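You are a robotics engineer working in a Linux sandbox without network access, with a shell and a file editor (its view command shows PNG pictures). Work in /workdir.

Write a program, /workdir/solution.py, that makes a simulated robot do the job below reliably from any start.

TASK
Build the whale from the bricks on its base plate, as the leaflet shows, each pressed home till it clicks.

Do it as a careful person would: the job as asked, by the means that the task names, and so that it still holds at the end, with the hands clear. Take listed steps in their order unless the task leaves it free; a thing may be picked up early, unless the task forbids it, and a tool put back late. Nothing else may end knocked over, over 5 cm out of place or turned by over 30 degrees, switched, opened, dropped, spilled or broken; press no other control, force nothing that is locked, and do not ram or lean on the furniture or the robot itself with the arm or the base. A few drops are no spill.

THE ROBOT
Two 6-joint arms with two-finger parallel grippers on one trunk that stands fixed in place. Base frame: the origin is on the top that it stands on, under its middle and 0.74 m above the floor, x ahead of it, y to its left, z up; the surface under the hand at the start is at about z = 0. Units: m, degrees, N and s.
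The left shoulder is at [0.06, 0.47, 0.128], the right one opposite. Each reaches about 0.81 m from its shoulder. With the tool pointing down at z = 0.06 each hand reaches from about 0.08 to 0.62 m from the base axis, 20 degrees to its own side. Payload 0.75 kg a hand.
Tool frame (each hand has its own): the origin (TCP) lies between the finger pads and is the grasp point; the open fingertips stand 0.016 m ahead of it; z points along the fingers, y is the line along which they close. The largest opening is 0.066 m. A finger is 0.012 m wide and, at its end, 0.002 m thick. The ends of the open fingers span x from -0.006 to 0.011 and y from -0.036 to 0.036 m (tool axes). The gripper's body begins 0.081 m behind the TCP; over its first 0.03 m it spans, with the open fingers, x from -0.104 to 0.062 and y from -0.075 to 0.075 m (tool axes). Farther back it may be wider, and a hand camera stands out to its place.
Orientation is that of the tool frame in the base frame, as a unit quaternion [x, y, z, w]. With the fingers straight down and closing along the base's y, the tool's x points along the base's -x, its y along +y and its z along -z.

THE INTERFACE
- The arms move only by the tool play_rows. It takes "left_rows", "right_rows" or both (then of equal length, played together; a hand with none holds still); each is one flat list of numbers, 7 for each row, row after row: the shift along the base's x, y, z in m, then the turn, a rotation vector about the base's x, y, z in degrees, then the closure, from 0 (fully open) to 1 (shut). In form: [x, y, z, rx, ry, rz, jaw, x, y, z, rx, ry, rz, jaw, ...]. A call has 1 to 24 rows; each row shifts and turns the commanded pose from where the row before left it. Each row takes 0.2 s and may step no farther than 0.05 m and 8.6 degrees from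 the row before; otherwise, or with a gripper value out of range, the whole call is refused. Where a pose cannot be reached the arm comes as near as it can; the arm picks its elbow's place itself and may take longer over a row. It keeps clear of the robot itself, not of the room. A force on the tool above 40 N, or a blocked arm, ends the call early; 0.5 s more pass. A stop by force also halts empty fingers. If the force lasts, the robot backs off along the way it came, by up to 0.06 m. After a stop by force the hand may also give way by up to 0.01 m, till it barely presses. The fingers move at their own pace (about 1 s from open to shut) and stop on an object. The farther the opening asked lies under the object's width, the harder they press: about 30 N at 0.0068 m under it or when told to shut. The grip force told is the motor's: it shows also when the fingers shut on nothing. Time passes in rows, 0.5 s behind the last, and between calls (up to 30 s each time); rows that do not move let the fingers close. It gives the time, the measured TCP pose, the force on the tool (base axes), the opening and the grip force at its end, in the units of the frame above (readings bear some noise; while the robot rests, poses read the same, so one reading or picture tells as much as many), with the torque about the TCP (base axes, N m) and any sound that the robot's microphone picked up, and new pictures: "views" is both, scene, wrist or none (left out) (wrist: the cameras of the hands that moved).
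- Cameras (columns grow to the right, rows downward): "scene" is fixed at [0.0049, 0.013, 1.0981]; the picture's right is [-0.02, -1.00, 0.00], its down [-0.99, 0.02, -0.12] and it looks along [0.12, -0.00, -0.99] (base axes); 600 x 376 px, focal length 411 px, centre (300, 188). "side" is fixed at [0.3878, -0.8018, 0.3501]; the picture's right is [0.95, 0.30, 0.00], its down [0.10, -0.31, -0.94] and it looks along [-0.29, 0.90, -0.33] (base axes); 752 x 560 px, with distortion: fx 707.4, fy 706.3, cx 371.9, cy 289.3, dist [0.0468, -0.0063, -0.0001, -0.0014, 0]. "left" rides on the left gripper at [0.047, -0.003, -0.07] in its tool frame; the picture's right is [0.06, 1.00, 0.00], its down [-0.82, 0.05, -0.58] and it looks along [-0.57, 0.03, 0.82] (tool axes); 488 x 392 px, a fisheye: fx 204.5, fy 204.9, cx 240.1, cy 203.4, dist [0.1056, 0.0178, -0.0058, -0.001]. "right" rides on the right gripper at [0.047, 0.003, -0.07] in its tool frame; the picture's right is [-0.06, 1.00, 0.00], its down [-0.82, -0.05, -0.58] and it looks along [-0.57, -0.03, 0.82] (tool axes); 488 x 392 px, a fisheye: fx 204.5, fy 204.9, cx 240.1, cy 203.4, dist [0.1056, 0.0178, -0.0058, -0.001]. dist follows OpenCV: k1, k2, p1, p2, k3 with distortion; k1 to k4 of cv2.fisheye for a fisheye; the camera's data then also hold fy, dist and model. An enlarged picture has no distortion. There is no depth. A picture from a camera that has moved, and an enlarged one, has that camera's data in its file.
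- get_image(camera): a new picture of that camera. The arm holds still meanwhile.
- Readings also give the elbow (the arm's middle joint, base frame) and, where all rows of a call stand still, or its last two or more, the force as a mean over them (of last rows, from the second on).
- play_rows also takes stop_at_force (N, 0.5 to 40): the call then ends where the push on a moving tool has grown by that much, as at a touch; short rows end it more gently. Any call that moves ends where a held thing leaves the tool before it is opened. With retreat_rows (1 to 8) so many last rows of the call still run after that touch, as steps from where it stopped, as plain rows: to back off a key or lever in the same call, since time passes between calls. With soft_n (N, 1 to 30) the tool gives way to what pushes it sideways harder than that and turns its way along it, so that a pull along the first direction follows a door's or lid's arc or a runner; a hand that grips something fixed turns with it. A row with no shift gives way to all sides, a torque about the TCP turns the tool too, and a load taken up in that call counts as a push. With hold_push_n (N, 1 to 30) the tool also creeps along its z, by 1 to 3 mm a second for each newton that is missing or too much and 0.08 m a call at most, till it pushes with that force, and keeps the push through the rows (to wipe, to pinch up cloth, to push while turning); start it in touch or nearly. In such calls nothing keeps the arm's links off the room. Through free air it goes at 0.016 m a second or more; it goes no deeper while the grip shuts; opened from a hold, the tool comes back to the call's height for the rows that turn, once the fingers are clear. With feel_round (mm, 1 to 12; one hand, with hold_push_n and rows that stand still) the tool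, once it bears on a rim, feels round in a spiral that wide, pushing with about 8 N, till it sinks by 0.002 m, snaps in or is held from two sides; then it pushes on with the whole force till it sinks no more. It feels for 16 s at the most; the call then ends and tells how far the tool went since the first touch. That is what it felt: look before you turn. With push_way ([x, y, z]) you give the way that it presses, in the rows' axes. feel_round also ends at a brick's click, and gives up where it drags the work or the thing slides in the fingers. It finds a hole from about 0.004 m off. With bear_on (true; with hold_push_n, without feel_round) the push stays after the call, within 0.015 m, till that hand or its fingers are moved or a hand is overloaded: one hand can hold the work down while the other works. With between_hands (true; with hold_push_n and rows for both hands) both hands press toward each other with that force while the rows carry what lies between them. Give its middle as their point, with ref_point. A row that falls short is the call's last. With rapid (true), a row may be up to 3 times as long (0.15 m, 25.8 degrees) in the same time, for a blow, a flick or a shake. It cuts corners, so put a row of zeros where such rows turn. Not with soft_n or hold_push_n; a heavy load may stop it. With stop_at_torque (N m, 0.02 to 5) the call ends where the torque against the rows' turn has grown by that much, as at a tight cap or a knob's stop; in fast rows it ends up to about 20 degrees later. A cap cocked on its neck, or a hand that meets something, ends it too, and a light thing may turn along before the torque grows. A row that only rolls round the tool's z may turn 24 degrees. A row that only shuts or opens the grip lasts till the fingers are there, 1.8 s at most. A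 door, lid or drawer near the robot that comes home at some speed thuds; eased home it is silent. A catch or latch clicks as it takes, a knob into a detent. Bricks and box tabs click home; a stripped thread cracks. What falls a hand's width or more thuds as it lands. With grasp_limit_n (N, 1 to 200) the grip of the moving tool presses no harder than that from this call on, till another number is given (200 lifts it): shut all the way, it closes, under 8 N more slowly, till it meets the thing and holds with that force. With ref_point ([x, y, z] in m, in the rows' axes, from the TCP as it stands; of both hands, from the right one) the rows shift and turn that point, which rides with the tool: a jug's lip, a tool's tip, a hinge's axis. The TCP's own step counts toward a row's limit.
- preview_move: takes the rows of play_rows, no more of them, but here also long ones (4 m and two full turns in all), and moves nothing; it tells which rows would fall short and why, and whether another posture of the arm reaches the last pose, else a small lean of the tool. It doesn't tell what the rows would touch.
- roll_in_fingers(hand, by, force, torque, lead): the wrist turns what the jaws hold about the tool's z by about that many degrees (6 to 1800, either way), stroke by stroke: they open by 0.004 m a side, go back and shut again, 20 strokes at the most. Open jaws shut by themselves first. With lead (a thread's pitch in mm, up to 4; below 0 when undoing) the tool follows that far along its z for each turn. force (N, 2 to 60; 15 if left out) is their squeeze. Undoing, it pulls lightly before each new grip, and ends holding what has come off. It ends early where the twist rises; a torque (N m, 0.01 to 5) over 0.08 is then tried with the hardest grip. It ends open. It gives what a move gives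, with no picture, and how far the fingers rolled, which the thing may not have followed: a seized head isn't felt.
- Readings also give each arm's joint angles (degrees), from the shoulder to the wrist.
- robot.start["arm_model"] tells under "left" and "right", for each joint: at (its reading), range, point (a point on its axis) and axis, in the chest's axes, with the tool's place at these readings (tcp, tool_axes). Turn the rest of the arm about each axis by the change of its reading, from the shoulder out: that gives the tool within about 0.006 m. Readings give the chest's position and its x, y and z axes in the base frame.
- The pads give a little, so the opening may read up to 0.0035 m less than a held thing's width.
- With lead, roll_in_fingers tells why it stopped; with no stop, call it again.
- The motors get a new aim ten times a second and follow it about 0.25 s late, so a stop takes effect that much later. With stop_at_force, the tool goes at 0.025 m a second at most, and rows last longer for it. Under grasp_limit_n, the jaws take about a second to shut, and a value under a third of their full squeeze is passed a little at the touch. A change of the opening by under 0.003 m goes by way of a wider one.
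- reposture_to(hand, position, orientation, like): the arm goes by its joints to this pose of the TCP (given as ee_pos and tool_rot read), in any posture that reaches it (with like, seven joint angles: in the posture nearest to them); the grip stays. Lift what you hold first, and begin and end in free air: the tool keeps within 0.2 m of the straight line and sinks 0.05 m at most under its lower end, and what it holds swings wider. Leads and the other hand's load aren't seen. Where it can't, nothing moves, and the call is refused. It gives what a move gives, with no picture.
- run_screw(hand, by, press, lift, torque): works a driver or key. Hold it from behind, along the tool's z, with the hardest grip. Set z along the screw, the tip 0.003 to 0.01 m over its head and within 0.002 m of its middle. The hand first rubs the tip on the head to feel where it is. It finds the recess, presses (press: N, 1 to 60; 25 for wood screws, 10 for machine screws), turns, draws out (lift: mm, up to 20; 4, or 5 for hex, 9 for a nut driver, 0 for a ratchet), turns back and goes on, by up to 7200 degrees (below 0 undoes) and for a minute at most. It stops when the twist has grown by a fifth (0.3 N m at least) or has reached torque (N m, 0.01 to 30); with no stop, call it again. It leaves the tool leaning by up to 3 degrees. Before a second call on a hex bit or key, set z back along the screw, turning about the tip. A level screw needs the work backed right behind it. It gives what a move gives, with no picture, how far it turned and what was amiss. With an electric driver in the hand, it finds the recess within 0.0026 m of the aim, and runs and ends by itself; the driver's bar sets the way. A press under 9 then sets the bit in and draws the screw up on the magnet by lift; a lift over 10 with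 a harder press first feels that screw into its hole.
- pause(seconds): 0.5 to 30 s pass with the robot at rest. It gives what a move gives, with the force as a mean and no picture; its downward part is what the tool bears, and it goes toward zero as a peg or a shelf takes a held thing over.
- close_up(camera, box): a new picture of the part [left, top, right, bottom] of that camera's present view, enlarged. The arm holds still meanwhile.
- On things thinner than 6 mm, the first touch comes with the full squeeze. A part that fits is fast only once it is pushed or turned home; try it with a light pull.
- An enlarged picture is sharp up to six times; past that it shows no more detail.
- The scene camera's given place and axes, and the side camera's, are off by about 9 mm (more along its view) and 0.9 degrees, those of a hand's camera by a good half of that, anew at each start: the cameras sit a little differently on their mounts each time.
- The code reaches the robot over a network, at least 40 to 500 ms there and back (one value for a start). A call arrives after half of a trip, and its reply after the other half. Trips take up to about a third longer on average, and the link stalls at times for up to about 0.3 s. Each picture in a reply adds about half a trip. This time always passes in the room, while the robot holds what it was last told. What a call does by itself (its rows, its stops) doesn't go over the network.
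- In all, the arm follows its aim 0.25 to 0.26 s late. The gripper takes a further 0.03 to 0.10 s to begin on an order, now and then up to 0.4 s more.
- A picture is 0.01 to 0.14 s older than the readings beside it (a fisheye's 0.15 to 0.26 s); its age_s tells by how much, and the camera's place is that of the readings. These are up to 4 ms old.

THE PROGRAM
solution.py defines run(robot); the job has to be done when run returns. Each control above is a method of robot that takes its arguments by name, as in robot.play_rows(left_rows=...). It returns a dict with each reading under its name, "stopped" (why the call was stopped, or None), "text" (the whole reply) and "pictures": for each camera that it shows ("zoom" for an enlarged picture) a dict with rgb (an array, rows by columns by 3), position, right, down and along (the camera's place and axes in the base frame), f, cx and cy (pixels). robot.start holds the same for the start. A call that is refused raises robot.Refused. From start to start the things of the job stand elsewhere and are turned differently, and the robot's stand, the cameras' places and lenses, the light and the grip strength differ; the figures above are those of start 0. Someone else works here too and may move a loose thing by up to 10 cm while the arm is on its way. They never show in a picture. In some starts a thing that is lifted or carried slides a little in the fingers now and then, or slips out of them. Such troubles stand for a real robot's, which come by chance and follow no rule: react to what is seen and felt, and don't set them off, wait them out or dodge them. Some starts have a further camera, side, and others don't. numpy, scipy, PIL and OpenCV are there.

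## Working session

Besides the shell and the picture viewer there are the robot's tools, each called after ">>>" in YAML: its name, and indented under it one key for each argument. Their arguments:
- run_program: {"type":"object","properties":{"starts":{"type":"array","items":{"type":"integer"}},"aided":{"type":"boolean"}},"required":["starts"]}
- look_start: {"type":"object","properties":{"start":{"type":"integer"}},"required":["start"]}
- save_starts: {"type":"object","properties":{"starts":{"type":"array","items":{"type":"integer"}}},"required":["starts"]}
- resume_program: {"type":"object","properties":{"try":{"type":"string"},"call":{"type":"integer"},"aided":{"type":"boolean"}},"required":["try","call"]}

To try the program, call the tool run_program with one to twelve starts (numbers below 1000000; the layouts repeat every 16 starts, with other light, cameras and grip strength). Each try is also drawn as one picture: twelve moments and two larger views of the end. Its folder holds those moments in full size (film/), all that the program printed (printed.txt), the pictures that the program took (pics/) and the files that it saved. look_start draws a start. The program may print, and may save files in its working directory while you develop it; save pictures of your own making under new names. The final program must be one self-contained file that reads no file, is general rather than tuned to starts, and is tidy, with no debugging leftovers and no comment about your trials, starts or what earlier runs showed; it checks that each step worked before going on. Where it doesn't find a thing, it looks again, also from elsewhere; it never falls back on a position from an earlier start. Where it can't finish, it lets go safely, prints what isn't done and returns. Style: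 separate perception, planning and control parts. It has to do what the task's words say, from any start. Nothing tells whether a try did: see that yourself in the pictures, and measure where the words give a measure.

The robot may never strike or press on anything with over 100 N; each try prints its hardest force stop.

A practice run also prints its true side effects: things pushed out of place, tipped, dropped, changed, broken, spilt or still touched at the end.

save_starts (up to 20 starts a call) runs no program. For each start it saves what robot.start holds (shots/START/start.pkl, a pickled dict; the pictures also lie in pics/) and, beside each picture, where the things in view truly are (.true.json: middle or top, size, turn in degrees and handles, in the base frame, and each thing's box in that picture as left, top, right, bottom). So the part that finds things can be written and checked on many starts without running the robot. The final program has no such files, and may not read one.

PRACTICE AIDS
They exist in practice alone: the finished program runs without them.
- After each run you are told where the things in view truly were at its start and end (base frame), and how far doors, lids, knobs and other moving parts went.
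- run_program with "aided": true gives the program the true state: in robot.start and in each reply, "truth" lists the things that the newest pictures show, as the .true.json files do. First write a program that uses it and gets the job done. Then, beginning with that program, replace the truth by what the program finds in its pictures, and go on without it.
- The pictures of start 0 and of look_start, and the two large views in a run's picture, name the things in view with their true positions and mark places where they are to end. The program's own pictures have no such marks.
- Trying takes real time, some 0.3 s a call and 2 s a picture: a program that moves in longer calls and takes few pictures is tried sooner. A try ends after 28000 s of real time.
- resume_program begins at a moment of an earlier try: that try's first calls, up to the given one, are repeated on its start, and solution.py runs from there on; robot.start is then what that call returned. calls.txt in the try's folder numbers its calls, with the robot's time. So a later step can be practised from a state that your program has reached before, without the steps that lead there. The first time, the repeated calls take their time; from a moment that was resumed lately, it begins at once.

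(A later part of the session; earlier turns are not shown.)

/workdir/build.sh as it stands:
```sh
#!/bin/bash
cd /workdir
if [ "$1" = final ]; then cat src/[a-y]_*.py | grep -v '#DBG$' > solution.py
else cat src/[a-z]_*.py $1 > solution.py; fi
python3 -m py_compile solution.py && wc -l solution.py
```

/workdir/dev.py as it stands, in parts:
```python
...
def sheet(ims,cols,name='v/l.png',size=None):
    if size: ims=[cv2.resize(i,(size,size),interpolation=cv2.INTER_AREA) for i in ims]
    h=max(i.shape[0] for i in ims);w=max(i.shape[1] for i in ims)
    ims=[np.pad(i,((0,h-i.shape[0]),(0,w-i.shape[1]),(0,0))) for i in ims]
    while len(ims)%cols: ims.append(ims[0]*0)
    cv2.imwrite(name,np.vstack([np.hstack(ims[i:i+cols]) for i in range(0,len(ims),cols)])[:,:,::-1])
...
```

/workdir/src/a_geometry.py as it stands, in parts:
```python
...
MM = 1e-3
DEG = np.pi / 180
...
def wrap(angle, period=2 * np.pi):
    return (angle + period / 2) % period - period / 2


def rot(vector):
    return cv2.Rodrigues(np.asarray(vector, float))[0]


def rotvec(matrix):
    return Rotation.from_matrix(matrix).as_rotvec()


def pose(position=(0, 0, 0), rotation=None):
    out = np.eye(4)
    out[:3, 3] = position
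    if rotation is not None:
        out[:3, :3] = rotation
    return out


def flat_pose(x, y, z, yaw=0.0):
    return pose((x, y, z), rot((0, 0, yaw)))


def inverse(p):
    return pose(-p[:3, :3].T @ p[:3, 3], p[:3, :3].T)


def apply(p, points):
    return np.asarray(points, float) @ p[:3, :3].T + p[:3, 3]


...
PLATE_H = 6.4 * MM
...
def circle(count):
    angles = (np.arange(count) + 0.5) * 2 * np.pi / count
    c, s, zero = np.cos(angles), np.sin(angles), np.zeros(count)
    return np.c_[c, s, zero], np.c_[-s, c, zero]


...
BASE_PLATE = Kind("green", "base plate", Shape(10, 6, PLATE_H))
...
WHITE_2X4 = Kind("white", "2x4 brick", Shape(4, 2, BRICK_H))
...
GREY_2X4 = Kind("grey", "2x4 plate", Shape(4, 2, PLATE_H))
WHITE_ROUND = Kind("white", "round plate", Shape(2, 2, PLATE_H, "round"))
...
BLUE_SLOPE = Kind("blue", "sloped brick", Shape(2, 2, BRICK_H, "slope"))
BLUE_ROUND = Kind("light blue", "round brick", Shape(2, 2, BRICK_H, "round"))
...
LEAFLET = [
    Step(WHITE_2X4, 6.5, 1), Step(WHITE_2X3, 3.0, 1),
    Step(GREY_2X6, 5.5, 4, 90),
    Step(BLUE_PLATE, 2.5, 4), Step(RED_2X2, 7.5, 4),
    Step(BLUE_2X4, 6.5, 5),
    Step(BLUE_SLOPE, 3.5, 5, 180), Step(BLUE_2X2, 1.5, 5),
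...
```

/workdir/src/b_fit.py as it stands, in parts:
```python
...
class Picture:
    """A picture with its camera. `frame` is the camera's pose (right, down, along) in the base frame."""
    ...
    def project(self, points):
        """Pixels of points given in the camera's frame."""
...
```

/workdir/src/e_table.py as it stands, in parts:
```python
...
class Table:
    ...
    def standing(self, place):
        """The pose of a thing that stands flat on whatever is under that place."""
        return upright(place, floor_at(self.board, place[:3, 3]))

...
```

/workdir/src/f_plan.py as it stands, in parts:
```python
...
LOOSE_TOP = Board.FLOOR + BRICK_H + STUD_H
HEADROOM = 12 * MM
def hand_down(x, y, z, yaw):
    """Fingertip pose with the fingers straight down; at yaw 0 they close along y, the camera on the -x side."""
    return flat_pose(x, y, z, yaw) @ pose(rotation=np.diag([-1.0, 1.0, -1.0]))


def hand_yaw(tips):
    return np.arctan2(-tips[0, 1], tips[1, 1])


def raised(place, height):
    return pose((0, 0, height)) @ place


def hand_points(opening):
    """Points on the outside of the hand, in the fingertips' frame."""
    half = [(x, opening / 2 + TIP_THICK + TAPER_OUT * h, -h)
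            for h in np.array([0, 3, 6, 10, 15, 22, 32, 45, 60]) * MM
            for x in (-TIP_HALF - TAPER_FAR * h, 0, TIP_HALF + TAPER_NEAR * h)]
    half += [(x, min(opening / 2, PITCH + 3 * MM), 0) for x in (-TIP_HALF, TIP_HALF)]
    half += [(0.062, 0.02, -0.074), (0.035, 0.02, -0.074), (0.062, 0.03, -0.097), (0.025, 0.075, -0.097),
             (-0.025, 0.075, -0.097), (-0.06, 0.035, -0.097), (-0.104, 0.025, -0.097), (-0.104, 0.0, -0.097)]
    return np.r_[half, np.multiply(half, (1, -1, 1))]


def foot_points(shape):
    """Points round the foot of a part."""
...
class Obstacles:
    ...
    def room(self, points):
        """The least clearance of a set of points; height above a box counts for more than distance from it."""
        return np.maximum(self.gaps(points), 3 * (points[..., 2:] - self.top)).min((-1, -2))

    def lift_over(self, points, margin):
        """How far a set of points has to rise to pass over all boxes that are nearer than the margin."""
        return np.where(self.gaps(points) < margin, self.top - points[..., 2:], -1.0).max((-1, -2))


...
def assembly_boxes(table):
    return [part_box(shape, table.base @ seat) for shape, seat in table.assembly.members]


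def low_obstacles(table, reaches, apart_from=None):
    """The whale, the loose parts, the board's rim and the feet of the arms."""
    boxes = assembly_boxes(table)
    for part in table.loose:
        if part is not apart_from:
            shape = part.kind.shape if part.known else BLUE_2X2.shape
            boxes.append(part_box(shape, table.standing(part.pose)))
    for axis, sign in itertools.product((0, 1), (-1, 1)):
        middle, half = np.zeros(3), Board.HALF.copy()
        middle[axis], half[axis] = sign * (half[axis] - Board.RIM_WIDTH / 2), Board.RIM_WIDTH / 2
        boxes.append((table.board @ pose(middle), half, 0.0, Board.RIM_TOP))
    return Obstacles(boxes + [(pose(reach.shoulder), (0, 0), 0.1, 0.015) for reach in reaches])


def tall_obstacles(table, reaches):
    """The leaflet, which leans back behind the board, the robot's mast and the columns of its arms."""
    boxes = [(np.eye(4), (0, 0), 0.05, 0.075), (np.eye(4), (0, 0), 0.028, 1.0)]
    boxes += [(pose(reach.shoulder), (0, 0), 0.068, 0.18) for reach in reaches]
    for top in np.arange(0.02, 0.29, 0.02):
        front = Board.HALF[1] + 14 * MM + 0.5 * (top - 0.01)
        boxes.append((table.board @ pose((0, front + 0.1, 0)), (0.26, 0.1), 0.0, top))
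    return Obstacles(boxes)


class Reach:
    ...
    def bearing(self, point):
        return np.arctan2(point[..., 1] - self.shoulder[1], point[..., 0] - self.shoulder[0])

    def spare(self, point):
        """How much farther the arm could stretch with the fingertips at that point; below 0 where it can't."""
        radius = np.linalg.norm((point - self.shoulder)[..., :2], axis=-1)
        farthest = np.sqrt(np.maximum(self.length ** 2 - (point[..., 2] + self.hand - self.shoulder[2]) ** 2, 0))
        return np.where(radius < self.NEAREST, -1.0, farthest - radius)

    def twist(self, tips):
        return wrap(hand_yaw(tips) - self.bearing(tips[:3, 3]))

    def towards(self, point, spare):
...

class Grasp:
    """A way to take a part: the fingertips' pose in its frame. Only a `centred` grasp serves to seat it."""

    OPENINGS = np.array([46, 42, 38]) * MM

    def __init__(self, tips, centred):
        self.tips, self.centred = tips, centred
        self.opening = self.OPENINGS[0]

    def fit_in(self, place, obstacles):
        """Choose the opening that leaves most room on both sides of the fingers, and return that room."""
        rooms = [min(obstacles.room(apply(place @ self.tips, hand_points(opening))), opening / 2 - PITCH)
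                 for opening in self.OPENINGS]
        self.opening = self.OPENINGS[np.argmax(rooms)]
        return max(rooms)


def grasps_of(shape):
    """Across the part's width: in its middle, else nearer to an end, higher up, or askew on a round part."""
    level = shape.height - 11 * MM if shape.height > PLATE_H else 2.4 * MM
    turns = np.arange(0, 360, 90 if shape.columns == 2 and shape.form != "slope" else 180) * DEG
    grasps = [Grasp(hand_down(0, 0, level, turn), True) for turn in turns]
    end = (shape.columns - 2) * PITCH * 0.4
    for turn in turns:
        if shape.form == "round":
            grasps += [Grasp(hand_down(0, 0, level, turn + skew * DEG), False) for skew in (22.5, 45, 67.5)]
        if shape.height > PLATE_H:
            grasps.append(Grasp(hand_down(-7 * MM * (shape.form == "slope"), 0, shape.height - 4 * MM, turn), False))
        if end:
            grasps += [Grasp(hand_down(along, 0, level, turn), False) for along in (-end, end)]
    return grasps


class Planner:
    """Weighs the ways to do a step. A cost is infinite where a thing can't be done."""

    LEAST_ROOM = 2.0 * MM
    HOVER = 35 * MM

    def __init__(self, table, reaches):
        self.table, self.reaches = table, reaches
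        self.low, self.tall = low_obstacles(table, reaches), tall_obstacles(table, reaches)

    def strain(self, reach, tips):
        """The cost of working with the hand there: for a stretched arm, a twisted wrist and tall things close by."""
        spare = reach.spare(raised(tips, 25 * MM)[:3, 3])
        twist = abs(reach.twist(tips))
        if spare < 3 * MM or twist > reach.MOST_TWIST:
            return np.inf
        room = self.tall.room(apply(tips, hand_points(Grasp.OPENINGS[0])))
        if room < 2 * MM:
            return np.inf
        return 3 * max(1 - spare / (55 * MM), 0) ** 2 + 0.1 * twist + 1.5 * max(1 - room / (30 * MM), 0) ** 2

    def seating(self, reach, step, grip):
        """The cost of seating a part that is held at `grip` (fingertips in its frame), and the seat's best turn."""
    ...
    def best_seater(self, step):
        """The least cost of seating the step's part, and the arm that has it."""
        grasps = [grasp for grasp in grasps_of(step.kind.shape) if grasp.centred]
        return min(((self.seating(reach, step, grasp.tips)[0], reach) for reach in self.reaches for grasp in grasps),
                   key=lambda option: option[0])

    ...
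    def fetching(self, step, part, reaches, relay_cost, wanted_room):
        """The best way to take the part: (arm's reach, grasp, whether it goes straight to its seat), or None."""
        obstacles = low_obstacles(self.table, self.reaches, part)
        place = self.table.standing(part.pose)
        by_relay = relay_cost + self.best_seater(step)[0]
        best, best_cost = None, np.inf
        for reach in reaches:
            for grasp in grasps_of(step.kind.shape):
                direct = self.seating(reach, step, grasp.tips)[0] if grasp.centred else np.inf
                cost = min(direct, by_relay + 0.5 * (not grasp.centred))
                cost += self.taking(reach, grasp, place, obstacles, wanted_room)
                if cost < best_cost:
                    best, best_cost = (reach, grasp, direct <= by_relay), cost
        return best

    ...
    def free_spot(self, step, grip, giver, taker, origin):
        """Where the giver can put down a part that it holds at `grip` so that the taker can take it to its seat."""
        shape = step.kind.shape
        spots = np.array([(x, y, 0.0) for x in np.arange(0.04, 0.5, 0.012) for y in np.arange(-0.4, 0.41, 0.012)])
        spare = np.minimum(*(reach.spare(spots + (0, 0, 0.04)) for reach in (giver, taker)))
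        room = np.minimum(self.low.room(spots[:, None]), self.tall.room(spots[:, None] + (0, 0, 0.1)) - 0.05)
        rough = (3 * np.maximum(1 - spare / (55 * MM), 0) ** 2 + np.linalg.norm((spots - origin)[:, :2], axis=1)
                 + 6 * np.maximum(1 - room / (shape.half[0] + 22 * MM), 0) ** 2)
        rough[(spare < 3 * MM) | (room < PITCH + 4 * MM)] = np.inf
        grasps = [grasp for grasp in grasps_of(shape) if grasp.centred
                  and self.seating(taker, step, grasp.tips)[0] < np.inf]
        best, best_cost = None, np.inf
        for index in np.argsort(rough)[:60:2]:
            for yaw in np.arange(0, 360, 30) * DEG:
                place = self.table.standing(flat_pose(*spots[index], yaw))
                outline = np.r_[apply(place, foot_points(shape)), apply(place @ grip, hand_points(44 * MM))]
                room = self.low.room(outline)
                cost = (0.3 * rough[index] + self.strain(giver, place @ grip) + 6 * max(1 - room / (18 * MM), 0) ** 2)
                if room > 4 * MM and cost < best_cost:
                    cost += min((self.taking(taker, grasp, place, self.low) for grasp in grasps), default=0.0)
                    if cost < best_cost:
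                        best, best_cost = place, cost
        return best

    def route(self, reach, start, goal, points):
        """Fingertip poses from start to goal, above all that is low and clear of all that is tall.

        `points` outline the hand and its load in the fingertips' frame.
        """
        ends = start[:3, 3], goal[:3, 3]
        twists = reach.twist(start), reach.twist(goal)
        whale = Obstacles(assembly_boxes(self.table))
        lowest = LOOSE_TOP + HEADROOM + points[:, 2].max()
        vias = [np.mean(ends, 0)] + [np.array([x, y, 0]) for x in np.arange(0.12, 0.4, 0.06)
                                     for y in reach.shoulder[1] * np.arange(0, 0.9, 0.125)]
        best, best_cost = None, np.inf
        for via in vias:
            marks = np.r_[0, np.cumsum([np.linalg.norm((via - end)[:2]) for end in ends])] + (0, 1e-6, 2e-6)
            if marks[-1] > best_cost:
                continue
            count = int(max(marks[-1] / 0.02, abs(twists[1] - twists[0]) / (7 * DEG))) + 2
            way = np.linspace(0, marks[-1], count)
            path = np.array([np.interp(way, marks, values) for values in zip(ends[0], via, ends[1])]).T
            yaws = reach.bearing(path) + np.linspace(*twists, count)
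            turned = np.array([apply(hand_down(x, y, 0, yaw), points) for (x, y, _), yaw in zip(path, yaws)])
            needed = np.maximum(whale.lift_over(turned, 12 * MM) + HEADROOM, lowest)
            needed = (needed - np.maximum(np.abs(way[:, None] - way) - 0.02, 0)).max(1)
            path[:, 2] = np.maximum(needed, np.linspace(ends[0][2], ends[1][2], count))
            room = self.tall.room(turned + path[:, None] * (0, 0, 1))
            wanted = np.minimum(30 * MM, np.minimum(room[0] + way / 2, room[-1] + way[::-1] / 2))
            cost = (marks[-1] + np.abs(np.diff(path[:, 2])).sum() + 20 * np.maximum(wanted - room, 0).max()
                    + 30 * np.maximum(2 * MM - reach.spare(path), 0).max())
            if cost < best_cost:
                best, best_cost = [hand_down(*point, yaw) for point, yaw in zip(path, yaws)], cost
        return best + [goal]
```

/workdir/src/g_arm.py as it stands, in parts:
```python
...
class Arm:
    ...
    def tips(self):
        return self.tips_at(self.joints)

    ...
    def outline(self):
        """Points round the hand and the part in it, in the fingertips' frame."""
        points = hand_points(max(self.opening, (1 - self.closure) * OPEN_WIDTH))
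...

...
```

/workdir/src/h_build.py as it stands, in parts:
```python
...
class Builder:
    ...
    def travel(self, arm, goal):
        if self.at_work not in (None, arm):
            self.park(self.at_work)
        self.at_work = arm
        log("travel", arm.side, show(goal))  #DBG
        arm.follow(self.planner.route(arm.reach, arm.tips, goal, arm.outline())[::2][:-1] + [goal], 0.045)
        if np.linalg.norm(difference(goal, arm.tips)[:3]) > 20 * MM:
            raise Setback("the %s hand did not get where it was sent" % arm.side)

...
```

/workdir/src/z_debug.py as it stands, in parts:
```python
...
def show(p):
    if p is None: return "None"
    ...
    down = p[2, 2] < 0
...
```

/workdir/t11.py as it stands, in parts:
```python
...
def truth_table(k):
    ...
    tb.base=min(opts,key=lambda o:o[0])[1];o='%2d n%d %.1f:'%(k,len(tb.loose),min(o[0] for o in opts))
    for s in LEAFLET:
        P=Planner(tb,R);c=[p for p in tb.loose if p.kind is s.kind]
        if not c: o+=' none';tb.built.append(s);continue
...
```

```bash
cd /workdir && cat > t12.py <<'EOF'
from t11 import *
for k,kind in ((2,BLUE_SLOPE),(3,BLUE_SLOPE),(6,BLUE_ROUND),(14,GREY_2X4),(0,WHITE_2X4),(12,WHITE_ROUND)):
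    tb,R=truth_table(k);P=Planner(tb,R)
    for p in tb.loose:
        if p.kind is kind:
            print(k,p,'in board',apply(inverse(tb.board),p.pose[:3,3])*1e3)
            ob=low_obstacles(tb,R,p);pl=tb.standing(p.pose)
            for g in grasps_of(kind.shape)[:8]: print('    ',g.centred,show(pl@g.tips),'room %.1f'%(g.fit_in(pl,ob)*1e3),'tall %.1f'%(P.tall.room(apply(pl@g.tips,hand_points(.046)))*1e3),['%.2f %.0f'%(P.strain(r,pl@g.tips),r.twist(pl@g.tips)/DEG) for r in R])
tb,R=truth_table(14)
for _ in range(2):
    tb.base=tb.base@flat_pose(0,0,0,np.pi);P=Planner(tb,R);print([round(P.best_seater(s)[0],1) for s in LEAFLET])
EOF
OMP_NUM_THREADS=1 python3 t12.py
```

```text
2 blue sloped brick 2.00 (169 373 0.0 y-115 t0.0) in board [-353. -166.    0.]
     True (169 373 8.2 y-115 t0.0) room 5.0 tall -1.2 ['inf -73', 'inf 162']
     True (169 373 8.2 y65 t0.0) room 4.9 tall -1.2 ['inf 107', 'inf -18']
     False (172 379 15.2 y-115 t0.0) room 5.0 tall -2.6 ['inf -76', 'inf 163']
     False (172 379 15.2 y65 t0.0) room 5.0 tall -2.6 ['inf 104', 'inf -17']
2 blue sloped brick 2.00 (405 371 8.0 y-152 t0.0) in board [-351.   70.    8.]
     True (405 371 16.2 y-152 t0.0) room 7.0 tall 76.1 ['0.24 -136', 'inf 140']
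     True (405 371 16.2 y28 t0.0) room 7.0 tall 76.1 ['0.08 44', 'inf -40']
     False (411 374 23.2 y-152 t0.0) room 7.0 tall 72.4 ['0.24 -137', 'inf 141']
     False (411 374 23.2 y28 t0.0) room 7.0 tall 72.4 ['0.08 43', 'inf -39']
3 blue sloped brick 2.00 (393 339 8.0 y162 t0.0) in board [-269.  108.    8.]
     True (393 339 16.2 y162 t0.0) room 7.0 tall 22.7 ['inf -177', 'inf 94']
     True (393 339 16.2 y-18 t0.0) room 7.0 tall -2.9 ['inf 3', 'inf -86']
     False (400 337 23.2 y162 t0.0) room 7.0 tall 15.7 ['inf -177', 'inf 95']
     False (400 337 23.2 y-18 t0.0) room 7.0 tall -1.5 ['inf 3', 'inf -85']
3 blue sloped brick 2.00 (223 535 0.0 y-113 t0.0) in board [-465.  -62.    0.]
     True (223 535 8.2 y-113 t0.0) room 7.0 tall 34.0 ['0.24 -135', 'inf 166']
     True (223 535 8.2 y67 t0.0) room 7.0 tall 42.7 ['0.08 45', 'inf -14']
     False (226 541 15.2 y-113 t0.0) room 7.0 tall 35.6 ['0.24 -136', 'inf 166']
     False (226 541 15.2 y67 t0.0) room 7.0 tall 49.0 ['0.08 44', 'inf -14']
6 light blue round brick 2.00 (35 75 0.0 y-90 t0.0) in board [-105. -250.    0.]
     True (35 75 8.2 y-90 t0.0) room 7.0 tall -13.0 ['inf 4', 'inf 177']
     True (35 75 8.2 y-0 t0.0) room 7.0 tall -20.3 ['inf 94', 'inf -93']
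     True (35 75 8.2 y90 t0.0) room 7.0 tall -14.1 ['inf -176', 'inf -3']
     True (35 75 8.2 y180 t0.0) room 7.0 tall -20.4 ['inf -86', 'inf 87']
     False (35 75 8.2 y-68 t0.0) room 7.0 tall -19.3 ['inf 26', 'inf -160']
     False (35 75 8.2 y-45 t0.0) room 7.0 tall -23.7 ['inf 49', 'inf -138']
     False (35 75 8.2 y-23 t0.0) room 7.0 tall -18.6 ['inf 71', 'inf -115']
     False (35 75 15.2 y-90 t0.0) room 7.0 tall -13.0 ['inf 4', 'inf 177']
14 grey 2x4 plate 2.00 (144 260 0.0 y54 t0.0) in board [-240. -191.    0.]
     True (144 260 2.4 y54 t0.0) room 7.0 tall 82.6 ['0.21 122', 'inf -29']
     True (144 260 2.4 y-126 t0.0) room 7.0 tall 82.6 ['0.10 -58', 'inf 151']
     False (136 250 2.4 y54 t0.0) room 7.0 tall 91.1 ['0.22 125', 'inf -30']
     False (152 270 2.4 y54 t0.0) room 7.0 tall 74.9 ['0.21 119', 'inf -29']
     False (136 250 2.4 y-126 t0.0) room 7.0 tall 91.1 ['0.10 -55', 'inf 150']
     False (152 270 2.4 y-126 t0.0) room 7.0 tall 74.9 ['0.11 -61', 'inf 151']
0 white 2x4 brick 2.00 (48 120 0.0 y-106 t0.0) in board [-100. -237.    0.]
     True (48 120 8.2 y-106 t0.0) room 7.0 tall -0.7 ['inf -14', 'inf 163']
     True (48 120 8.2 y74 t0.0) room 7.0 tall 21.6 ['inf 166', '2.76 -17']
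     False (48 120 15.2 y-106 t0.0) room 7.0 tall -0.7 ['inf -14', 'inf 163']
     False (52 132 8.2 y-106 t0.0) room 7.0 tall 11.2 ['0.61 -15', 'inf 163']
     False (44 108 8.2 y-106 t0.0) room 7.0 tall -11.2 ['inf -14', 'inf 162']
     False (48 120 15.2 y74 t0.0) room 7.0 tall 38.9 ['inf 166', 'inf -17']
     False (52 132 8.2 y74 t0.0) room 7.0 tall 29.7 ['inf 165', 'inf -17']
     False (44 108 8.2 y74 t0.0) room 7.0 tall 21.6 ['inf 166', '1.67 -18']
12 white round plate 2.00 (213 -165 9.0 y41 t0.0) in board [ 216.72 -132.8     9.  ]
     True (213 -165 10.4 y41 t0.0) room 5.7 tall 141.3 ['inf 117', '0.04 -22']
     True (213 -165 10.4 y131 t0.0) room 7.0 tall 112.6 ['inf -153', '0.12 68']
     True (213 -165 10.4 y-139 t0.0) room 5.7 tall 141.3 ['inf -63', '0.28 158']
     True (213 -165 10.4 y-49 t0.0) room 7.0 tall 153.5 ['inf 27', '0.20 -112']
     False (213 -165 10.4 y64 t0.0) room 7.0 tall 141.2 ['inf 140', '0.00 0']
     False (213 -165 10.4 y86 t0.0) room 7.0 tall 144.3 ['inf 162', '0.04 23']
     False (213 -165 10.4 y108 t0.0) room 7.0 tall 123.1 ['inf -175', '0.08 45']
     False (213 -165 10.4 y154 t0.0) room 1.6 tall 112.6 ['inf -130', '0.16 90']
[np.float64(0.1), np.float64(0.7), np.float64(0.1), np.float64(1.2), np.float64(0.1), np.float64(0.1), np.float64(0.7), np.float64(2.4), inf, np.float64(0.1), np.float64(0.1), np.float64(0.2)]
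[np.float64(1.0), np.float64(0.1), np.float64(0.6), np.float64(0.1), np.float64(2.1), np.float64(1.5), np.float64(0.1), np.float64(0.1), np.float64(0.1), inf, np.float64(1.0), np.float64(1.3)]
```

```bash
cd /workdir && cat > t13.py <<'EOF'
from dev import *
ims=[]
def ring(c,r,z): a=np.linspace(0,2*np.pi,60);return np.c_[c[0]+r*np.cos(a),c[1]+r*np.sin(a),np.full(60,z)]
for k in (6,3,8,11,2,9):
    S=pickle.load(open(f'shots/{k}/start.pkl','rb'));p=Picture(S['pictures']['side'])
    print(k,p.frame[:3,3])
    im=((p.rgb/255.)**.6*255).astype(np.uint8).copy()
    for P in [ring((0,0),.05,0),ring((0,0),.05,.075),ring((0,0),.028,.12),ring((0,0),.028,.2)]+[ring((.06,y),r,z) for y in(.47,-.47) for r,z in((.1,.015),(.07,.08),(.045,.17))]:
        q=apply(inverse(p.frame),P)
        if q[:,2].min()>.05:
            for u in p.project(q): cv2.circle(im,tuple(np.round(u).astype(int)),0,(255,0,255),-1)
    c=p.project(apply(inverse(p.frame),(0,0,.1))).astype(int);x=int(np.clip(c[0]-200,0,352));y=int(np.clip(c[1]-170,0,220))
    ims.append(im[y:y+340,x:x+400])
sheet(ims,3)
EOF
python3 t13.py
```

```text
6 [ 0.   -0.74  0.77]
3 [-0.47 -0.61  0.34]
8 [ 0.31 -0.74  0.55]
11 [-0.27 -1.05  0.55]
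2 [ 0.59 -0.76  0.39]
9 [-0.31 -0.59  0.38]
```

View /workdir/v/l.png

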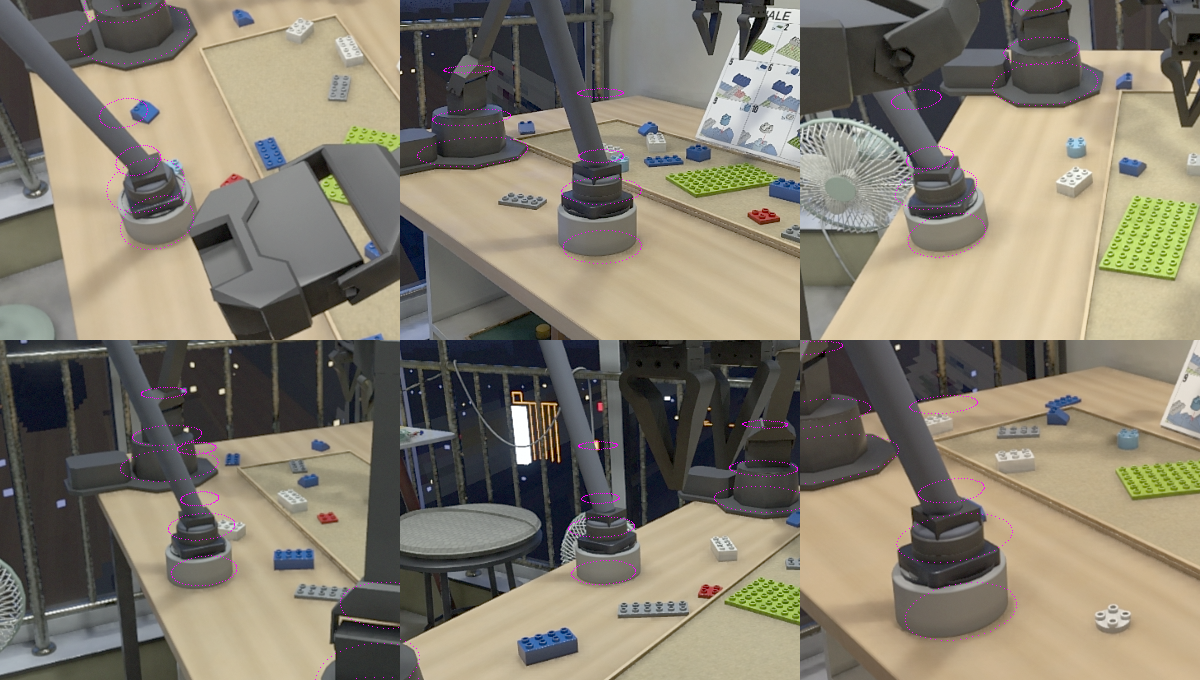

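```bash
cd /workdir && python3 - <<'EOF'
s=open('src/f_plan.py').read()
s=s.replace('''    boxes = [(np.eye(4), (0, 0), 0.05, 0.075), (np.eye(4), (0, 0), 0.028, 1.0)]
    boxes += [(pose(reach.shoulder), (0, 0), 0.068, 0.18) for reach in reaches]
''','''    boxes = [(np.eye(4), (0, 0), 0.048, 0.065), (np.eye(4), (0, 0), 0.032, 0.11),
             (pose((-0.05, 0, 0)), (0.045, 0), 0.024, 1.0)]
    boxes += [(pose(reach.shoulder), (0, 0), radius, top) for reach in reaches
              for radius, top in ((0.062, 0.075), (0.048, 0.18))]
''')
s=s.replace('''def raised(place, height):''','''def lean_of(tips):
    """How the hand is turned from upright, as a rotation vector in its own axes."""
    return rotvec(hand_down(0, 0, 0, hand_yaw(tips))[:3, :3].T @ tips[:3, :3])


def raised(place, height):''')
s=s.replace('''(-0.025, 0.075, -0.097), (-0.06, 0.035, -0.097), (-0.104, 0.025, -0.097), (-0.104, 0.0, -0.097)]''','''(-0.025, 0.075, -0.097), (0.0, 0.075, -0.097), (-0.04, 0.045, -0.097), (-0.07, 0.027, -0.097),
             (-0.104, 0.025, -0.097), (-0.104, 0.0, -0.097)]''')
s=s.replace('''    def twist(self, tips):
        return wrap(hand_yaw(tips) - self.bearing(tips[:3, 3]))
''','''    def under_wrist(self, tips):
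        """Where the fingertips would be if the hand were set upright about its wrist."""
        return tips[..., :3, 3] - self.hand * (tips[..., :3, 2] + (0, 0, 1))

    def twist(self, tips):
        return wrap(hand_yaw(tips) - self.bearing(tips[:3, 3]))
''')
s=s.replace('''    """A way to take a part: the fingertips' pose in its frame. Only a `centred` grasp serves to seat it."""''','''    """A way to take a part: the fingertips' pose in its frame. Only a plain, `centred` grasp serves to seat it."""''')
s=s.replace('''in its middle, else nearer to an end, higher up, or askew on a round part."""''','''in its middle, else leaning, nearer to an end, higher up, or askew on a round part."""''')
s=s.replace('''    for turn in turns:
        if shape.form == "round":''','''    for turn in turns:
        grasps += [Grasp(hand_down(0, 0, level + 0.7 * MM, turn) @ pose(rotation=rot((0, lean * DEG, 0))), False)
                   for lean in (-20, 20)]
        if shape.form == "round":''')
s=s.replace('''        spare = reach.spare(raised(tips, 25 * MM)[:3, 3])
''','''        spare = reach.spare(reach.under_wrist(raised(tips, 25 * MM)))
''')
old=s[s.index('            yaws = reach.bearing(path)'):s.index('        return best + [goal]')]
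new='''            yaws = reach.bearing(path) + np.linspace(*twists, count)
            leans = np.linspace(lean_of(start), lean_of(goal), count)
            places = np.array([hand_down(x, y, 0, yaw) @ pose(rotation=rot(lean))
                               for (x, y, _), yaw, lean in zip(path, yaws, leans)])
            swept = np.array([apply(place, points) for place in places])
            needed = np.maximum(whale.lift_over(swept, 12 * MM), LOOSE_TOP - swept[..., 2].min(1)) + HEADROOM
            needed = (needed - np.maximum(np.abs(way[:, None] - way) - 0.02, 0)).max(1)
            places[:, 2, 3] = heights = np.maximum(needed, np.linspace(ends[0][2], ends[1][2], count))
            room = self.tall.room(swept + heights[:, None, None] * (0, 0, 1))
            wanted = np.minimum(30 * MM, np.minimum(room[0] + way / 2, room[-1] + way[::-1] / 2))
            cost = (marks[-1] + np.abs(np.diff(heights)).sum() + 20 * np.maximum(wanted - room, 0).max()
                    + 30 * np.maximum(2 * MM - reach.spare(reach.under_wrist(places)), 0).max())
            if cost < best_cost:
                best, best_cost = list(places), cost
'''
s=s.replace(old,new)
s=s.replace("        lowest = LOOSE_TOP + HEADROOM + points[:, 2].max()\n","")
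s=s.replace('''            count = int(max(marks[-1] / 0.02, abs(twists[1] - twists[0]) / (7 * DEG))) + 2
''','''            count = int(max(marks[-1] / 0.025, abs(twists[1] - twists[0]) / (6 * DEG))) + 2
''')
s=s.replace('''    def route(self, reach, start, goal, points):''','''    def better_place_for_base(self, steps, allowed):
        """A shift of the base plate that brings the seats of these steps into easier reach, or None."""
        def cost_at(shift):
            table = copy.copy(self.table)
            table.base = pose(shift) @ table.base
            planner = Planner(table, self.reaches)
            return max(min(planner.best_seater(step)[0], 10) for step in steps) + 10 * np.linalg.norm(shift)

        cost = cost_at(np.zeros(3))
        if cost < self.MOST_STRAIN:
            return None
        others = low_obstacles(self.table, self.reaches, self.table.assembly)
        feet = apply(self.table.base, foot_points(BASE_PLATE.shape))
        shifts = [length * way for length in np.arange(15 * MM, allowed + MM, 15 * MM) for way in circle(12)[0]
                  if others.room(feet + np.linspace(0.3, 1, 4)[:, None, None] * length * way).min() > 3 * MM]
        best = min(shifts, key=cost_at, default=None)
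        return best if best is not None and cost_at(best) < cost - 0.3 else None

    def route(self, reach, start, goal, points):''')
s=s.replace('''    HOVER = 35 * MM
''','''    MOST_STRAIN = 1.6
    HOVER = 35 * MM
''')
s=s.replace('''    boxes = assembly_boxes(table)
    for part in table.loose:''','''    boxes = [] if isinstance(apart_from, Body) else assembly_boxes(table)
    for part in table.loose:''')
open('src/f_plan.py','w').write(s)
s=open('src/h_build.py').read()
s=s.replace("arm.outline())[::2][:-1] + [goal], 0.045)","arm.outline()), 0.045)")
open('src/h_build.py','w').write(s)
s=open('t11.py').read()
s=s.replace("    for s in LEAFLET:\n        P=","    sh=Planner(tb,R).better_place_for_base(LEAFLET,.03)\n    if sh is not None: o+=str(sh*1e3);tb.base=pose(sh)@tb.base\n    o+='%.1f'%max(Planner(tb,R).best_seater(s)[0] for s in LEAFLET)\n    for s in LEAFLET:\n        P=")
open('t11.py','w').write(s)
EOF
OMP_NUM_THREADS=1 python3 t11.py
```

```text
 0 n12 0.9:0.1 L>! L R L R R L R> L L L L t3
 1 n12 0.8:0.1 L> L> R L> R R R R L> R L> R t5
 2 n12 2.2:0.7 L L R L L(4.6) R L R L L L R t1
 3 n12 1.0:0.1 L L R L R R L>! L L L L R t2
 4 n12 0.5:0.1 L L L L R R L R L L L R t1
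 5 n12 0.4:0.1 L> L> R R R R L> R L> L> L> R t7
 6 n12 0.9:0.3 L> L R R(2.8) R R L R L L> [BLOCKED light blue round brick] R t3
 7 n12 0.7:0.1 L L> R L> L R L> R L> L> L R(4.3) t6
 8 n12 0.5:0.1 L L R L R R L R L L> L R t2
 9 n12 2.8:1.2 L L R> L R> R> L R> L L L R> t5
10 n12 1.1:0.1 L L L L R> R> L R> L L L R> t5
11 n12 4.3:1.3 L> L R L L> R L R> L L> L> R t6
12 n12 1.6:0.5 L L L L> L R> L R L> L L R> t4
13 n12 0.8:0.1 L> L> R L> R R L> R R L> L> R t6
14 n12 25.8:[-21.21 -21.21   0.  ]0.7 L> L> R L> R R L> R L> R L> R t7
15 n12 0.8:0.1 L L R> L R>(3.0) L L R> L R> L L t4
```

```bash
cd /workdir && python3 - <<'EOF'
s=open('src/f_plan.py').read()
s=s.replace('''    boxes = [(np.eye(4), (0, 0), 0.048, 0.065), (np.eye(4), (0, 0), 0.032, 0.11),
             (pose((-0.05, 0, 0)), (0.045, 0), 0.024, 1.0)]
''','''    boxes = [(pose((x, 0, 0)), (0, 0), radius, top) for x, radius, top in (
        (0, 0.048, 0.065), (0, 0.032, 0.11), (-0.008, 0.023, 0.135), (-0.02, 0.023, 0.17), (-0.06, 0.045, 1.0))]
''')
old=s[s.index('class Grasp:'):s.index('    def fit_in')]
s=s.replace(old,'''class Grasp:
    """A way to take a part: the fingertips' pose in its frame. Only a plain grasp serves to seat the part."""

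    OPENINGS = np.array([46, 42, 38]) * MM

    def __init__(self, tips, oddities):
        self.tips, self.oddities, self.plain = tips, oddities, oddities == 0
        self.opening = self.OPENINGS[0]

''')
old=s[s.index('def grasps_of'):s.index('class Planner')]
s=s.replace(old,'''def grasps_of(shape, plain_only=False):
    """Across the part's width. The odd ones lean, or sit off its middle, high up, or askew on a round part."""
    turns = np.arange(0, 360, 90 if shape.columns == 2 and shape.form != "slope" else 180)
    skews = (0, 22.5, 45, 67.5) if shape.form == "round" else (0,)
    if shape.height > PLATE_H:
        spots = [(0, shape.height - 11 * MM), (-7 * MM * (shape.form == "slope"), shape.height - 4 * MM)]
    else:
        spots = [(0, 2.4 * MM)]
    if shape.columns > 2:
        spots += [(sign * (shape.half[0] - 12 * MM), spots[0][1]) for sign in (-1, 1)]
    grasps = []
    for turn, skew, lean, spot in itertools.product(turns, skews, (0, -20, 20), spots):
        oddities = (skew != 0) + 2 * (lean != 0) + (spot != spots[0])
        if oddities == 0 or not plain_only:
            tips = hand_down(spot[0], 0, spot[1] + 0.7 * MM * (lean != 0), (turn + skew) * DEG)
            grasps.append(Grasp(tips @ pose(rotation=rot((0, lean * DEG, 0))), oddities))
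    return grasps


''')
s=s.replace("grasps = [grasp for grasp in grasps_of(step.kind.shape) if grasp.centred]","grasps = grasps_of(step.kind.shape, plain_only=True)")
s=s.replace("if grasp.centred else np.inf","if grasp.plain else np.inf").replace("0.5 * (not grasp.centred)","0.3 * grasp.oddities")
s=s.replace('''        grasps = [grasp for grasp in grasps_of(shape) if grasp.centred
                  and self.seating(taker, step, grasp.tips)[0] < np.inf]''','''        grasps = [grasp for grasp in grasps_of(shape, True) if self.seating(taker, step, grasp.tips)[0] < np.inf]''')
open('src/f_plan.py','w').write(s)
EOF
sed -i 's/\.centred/.plain/g' src/h_build.py t11.py t12.py; grep -n centred src/*.py; OMP_NUM_THREADS=1 python3 t11.py | sed -n '1p;4p;7p'; ./build.sh
```

```text
src/a_geometry.py:268:# The whale in the leaflet's order. Every part is centred across the base plate; the tail is at column 1.
src/h_build.py:233:                    log("plan", arm.side, "open", plan[1].opening, "centred", plan[1].plain, "direct", plan[2])  #DBG
 0 n12 0.9:0.1 L>! L R L R R L R> L L L L t3
 3 n12 1.0:0.1 L L R L R R L>! L L L L R t2
 6 n12 0.9:0.3 L> L R R(2.8) R R L R L L> L>! R t3
1967 solution.py
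```

```bash
cd /workdir && echo 'LEAFLET=LEAFLET[:2]' > ov.py && ./build.sh ov.py
```

```text
1968 solution.py
```

>>> run_program:
  starts: [4,5]

```text
start 4: the program ran to its end; ended at 1207 s after 492 calls; force stops 0; side effects: none; picture: runs/018_start4/film.png
truly, at the start (base frame, m): light green base plate middle [0.228, -0.015, 0.013], turned 100.0 degrees; white two-by-four brick middle [0.329, 0.316, 0.02], turned -124.0 degrees; white two-by-three brick middle [0.229, 0.295, 0.02], turned -163.0 degrees; grey two-by-six building plate middle [0.364, 0.001, 0.013], turned 100.0 degrees; red two-by-two building plate middle [0.223, -0.335, 0.013], turned -36.0 degrees; blue two-by-four building plate middle [0.012, 0.188, 0.005], turned 126.0 degrees; blue two-by-four brick middle [0.274, -0.185, 0.02], turned -120.0 degrees; blue two-by-two sloped brick middle [0.268, 0.496, 0.012], turned -74.0 degrees; blue two-by-two brick middle [0.199, -0.14, 0.02], turned -24.0 degrees; grey two-by-four building plate middle [0.382, 0.163, 0.013], turned 123.0 degrees; blue two-by-two sloped brick middle [0.109, 0.084, 0.012], turned 69.0 degrees; light blue round brick middle [0.291, 0.114, 0.02], turned 33.0 degrees; white round plate middle [0.106, -0.079, 0.005], turned 54.0 degrees; building board middle [0.289, 0.003, 0.007], turned -90.0 degrees; whale leaflet middle [0.54, 0.043, 0.133], turned -90.0 degrees
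truly, at the end (base frame, m): light green base plate middle [0.23, -0.019, 0.013], turned 100.0 degrees; white two-by-four brick middle [0.239, 0.07, 0.027], turned 121.0 degrees; white two-by-three brick middle [0.229, 0.295, 0.02], turned -163.0 degrees; grey two-by-six building plate middle [0.347, -0.045, 0.013], turned 100.0 degrees; red two-by-two building plate middle [0.223, -0.335, 0.013], turned -36.0 degrees; blue two-by-four building plate middle [0.012, 0.188, 0.005], turned 126.0 degrees; blue two-by-four brick middle [0.274, -0.185, 0.02], turned -120.0 degrees; blue two-by-two sloped brick middle [0.268, 0.496, 0.012], turned -74.0 degrees; blue two-by-two brick middle [0.199, -0.14, 0.02], turned -24.0 degrees; grey two-by-four building plate middle [0.383, 0.163, 0.013], turned 123.0 degrees; blue two-by-two sloped brick middle [0.109, 0.084, 0.012], turned 69.0 degrees; light blue round brick middle [0.291, 0.114, 0.02], turned 33.0 degrees; white round plate middle [0.106, -0.079, 0.005], turned 54.0 degrees
Setback: the base plate is not where it was
Setback: the fingers don't get down beside the white 2x4 brick
Setback: no white 2x4 brick can be taken
Setback: no white 2x4 brick can be taken
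Setback: no white 2x4 brick can be taken
Setback: no white 2x4 brick can be taken
Stopped: too many setbacks
Not placed: white 2x4 brick, white 2x3 brick
clock 1206.8

start 5: the program ran to its end; ended at 1321 s after 465 calls; force stops 0; side effects: none; picture: runs/018_start5/film.png
truly, at the start (base frame, m): light green base plate middle [0.374, -0.121, 0.013], turned 57.0 degrees; white two-by-four brick middle [0.394, 0.16, 0.02], turned -1.0 degrees; white two-by-three brick middle [0.36, 0.279, 0.02], turned -117.0 degrees; grey two-by-six building plate middle [0.162, -0.348, 0.005], turned -118.0 degrees; red two-by-two building plate middle [0.136, 0.002, 0.005], turned 106.0 degrees; blue two-by-four building plate middle [0.247, 0.067, 0.013], turned -2.0 degrees; blue two-by-four brick middle [0.353, -0.399, 0.02], turned 159.0 degrees; blue two-by-two sloped brick middle [0.164, 0.189, 0.012], turned 52.0 degrees; blue two-by-two brick middle [0.092, -0.181, 0.012], turned 95.0 degrees; grey two-by-four building plate middle [0.235, 0.396, 0.005], turned 166.0 degrees; blue two-by-two sloped brick middle [0.26, 0.136, 0.02], turned 10.0 degrees; light blue round brick middle [0.33, 0.048, 0.02], turned -90.0 degrees; white round plate middle [0.283, -0.333, 0.013], turned -141.0 degrees
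truly, at the end (base frame, m): light green base plate middle [0.374, -0.121, 0.013], turned 57.0 degrees; white two-by-four brick middle [0.123, -0.06, 0.012], turned -87.0 degrees; white two-by-three brick middle [0.36, 0.279, 0.02], turned -117.0 degrees; grey two-by-six building plate middle [0.162, -0.348, 0.005], turned -118.0 degrees; red two-by-two building plate middle [0.136, 0.002, 0.005], turned 106.0 degrees; blue two-by-four building plate middle [0.247, 0.067, 0.013], turned -2.0 degrees; blue two-by-four brick middle [0.353, -0.399, 0.02], turned 159.0 degrees; blue two-by-two sloped brick middle [0.164, 0.189, 0.012], turned 52.0 degrees; blue two-by-two brick middle [0.092, -0.181, 0.012], turned 95.0 degrees; grey two-by-four building plate middle [0.235, 0.396, 0.005], turned 166.0 degrees; blue two-by-two sloped brick middle [0.26, 0.136, 0.02], turned 10.0 degrees; light blue round brick middle [0.33, 0.048, 0.02], turned -90.0 degrees; white round plate middle [0.283, -0.333, 0.013], turned -141.0 degrees
Setback: no white 2x4 brick can be taken
Setback: no white 2x4 brick can be taken
Setback: no white 2x4 brick can be taken
Setback: no white 2x4 brick can be taken
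Setback: no white 2x4 brick can be taken
Setback: no white 2x4 brick can be taken
Stopped: too many setbacks
Not placed: white 2x4 brick, white 2x3 brick
clock 1320.3
```

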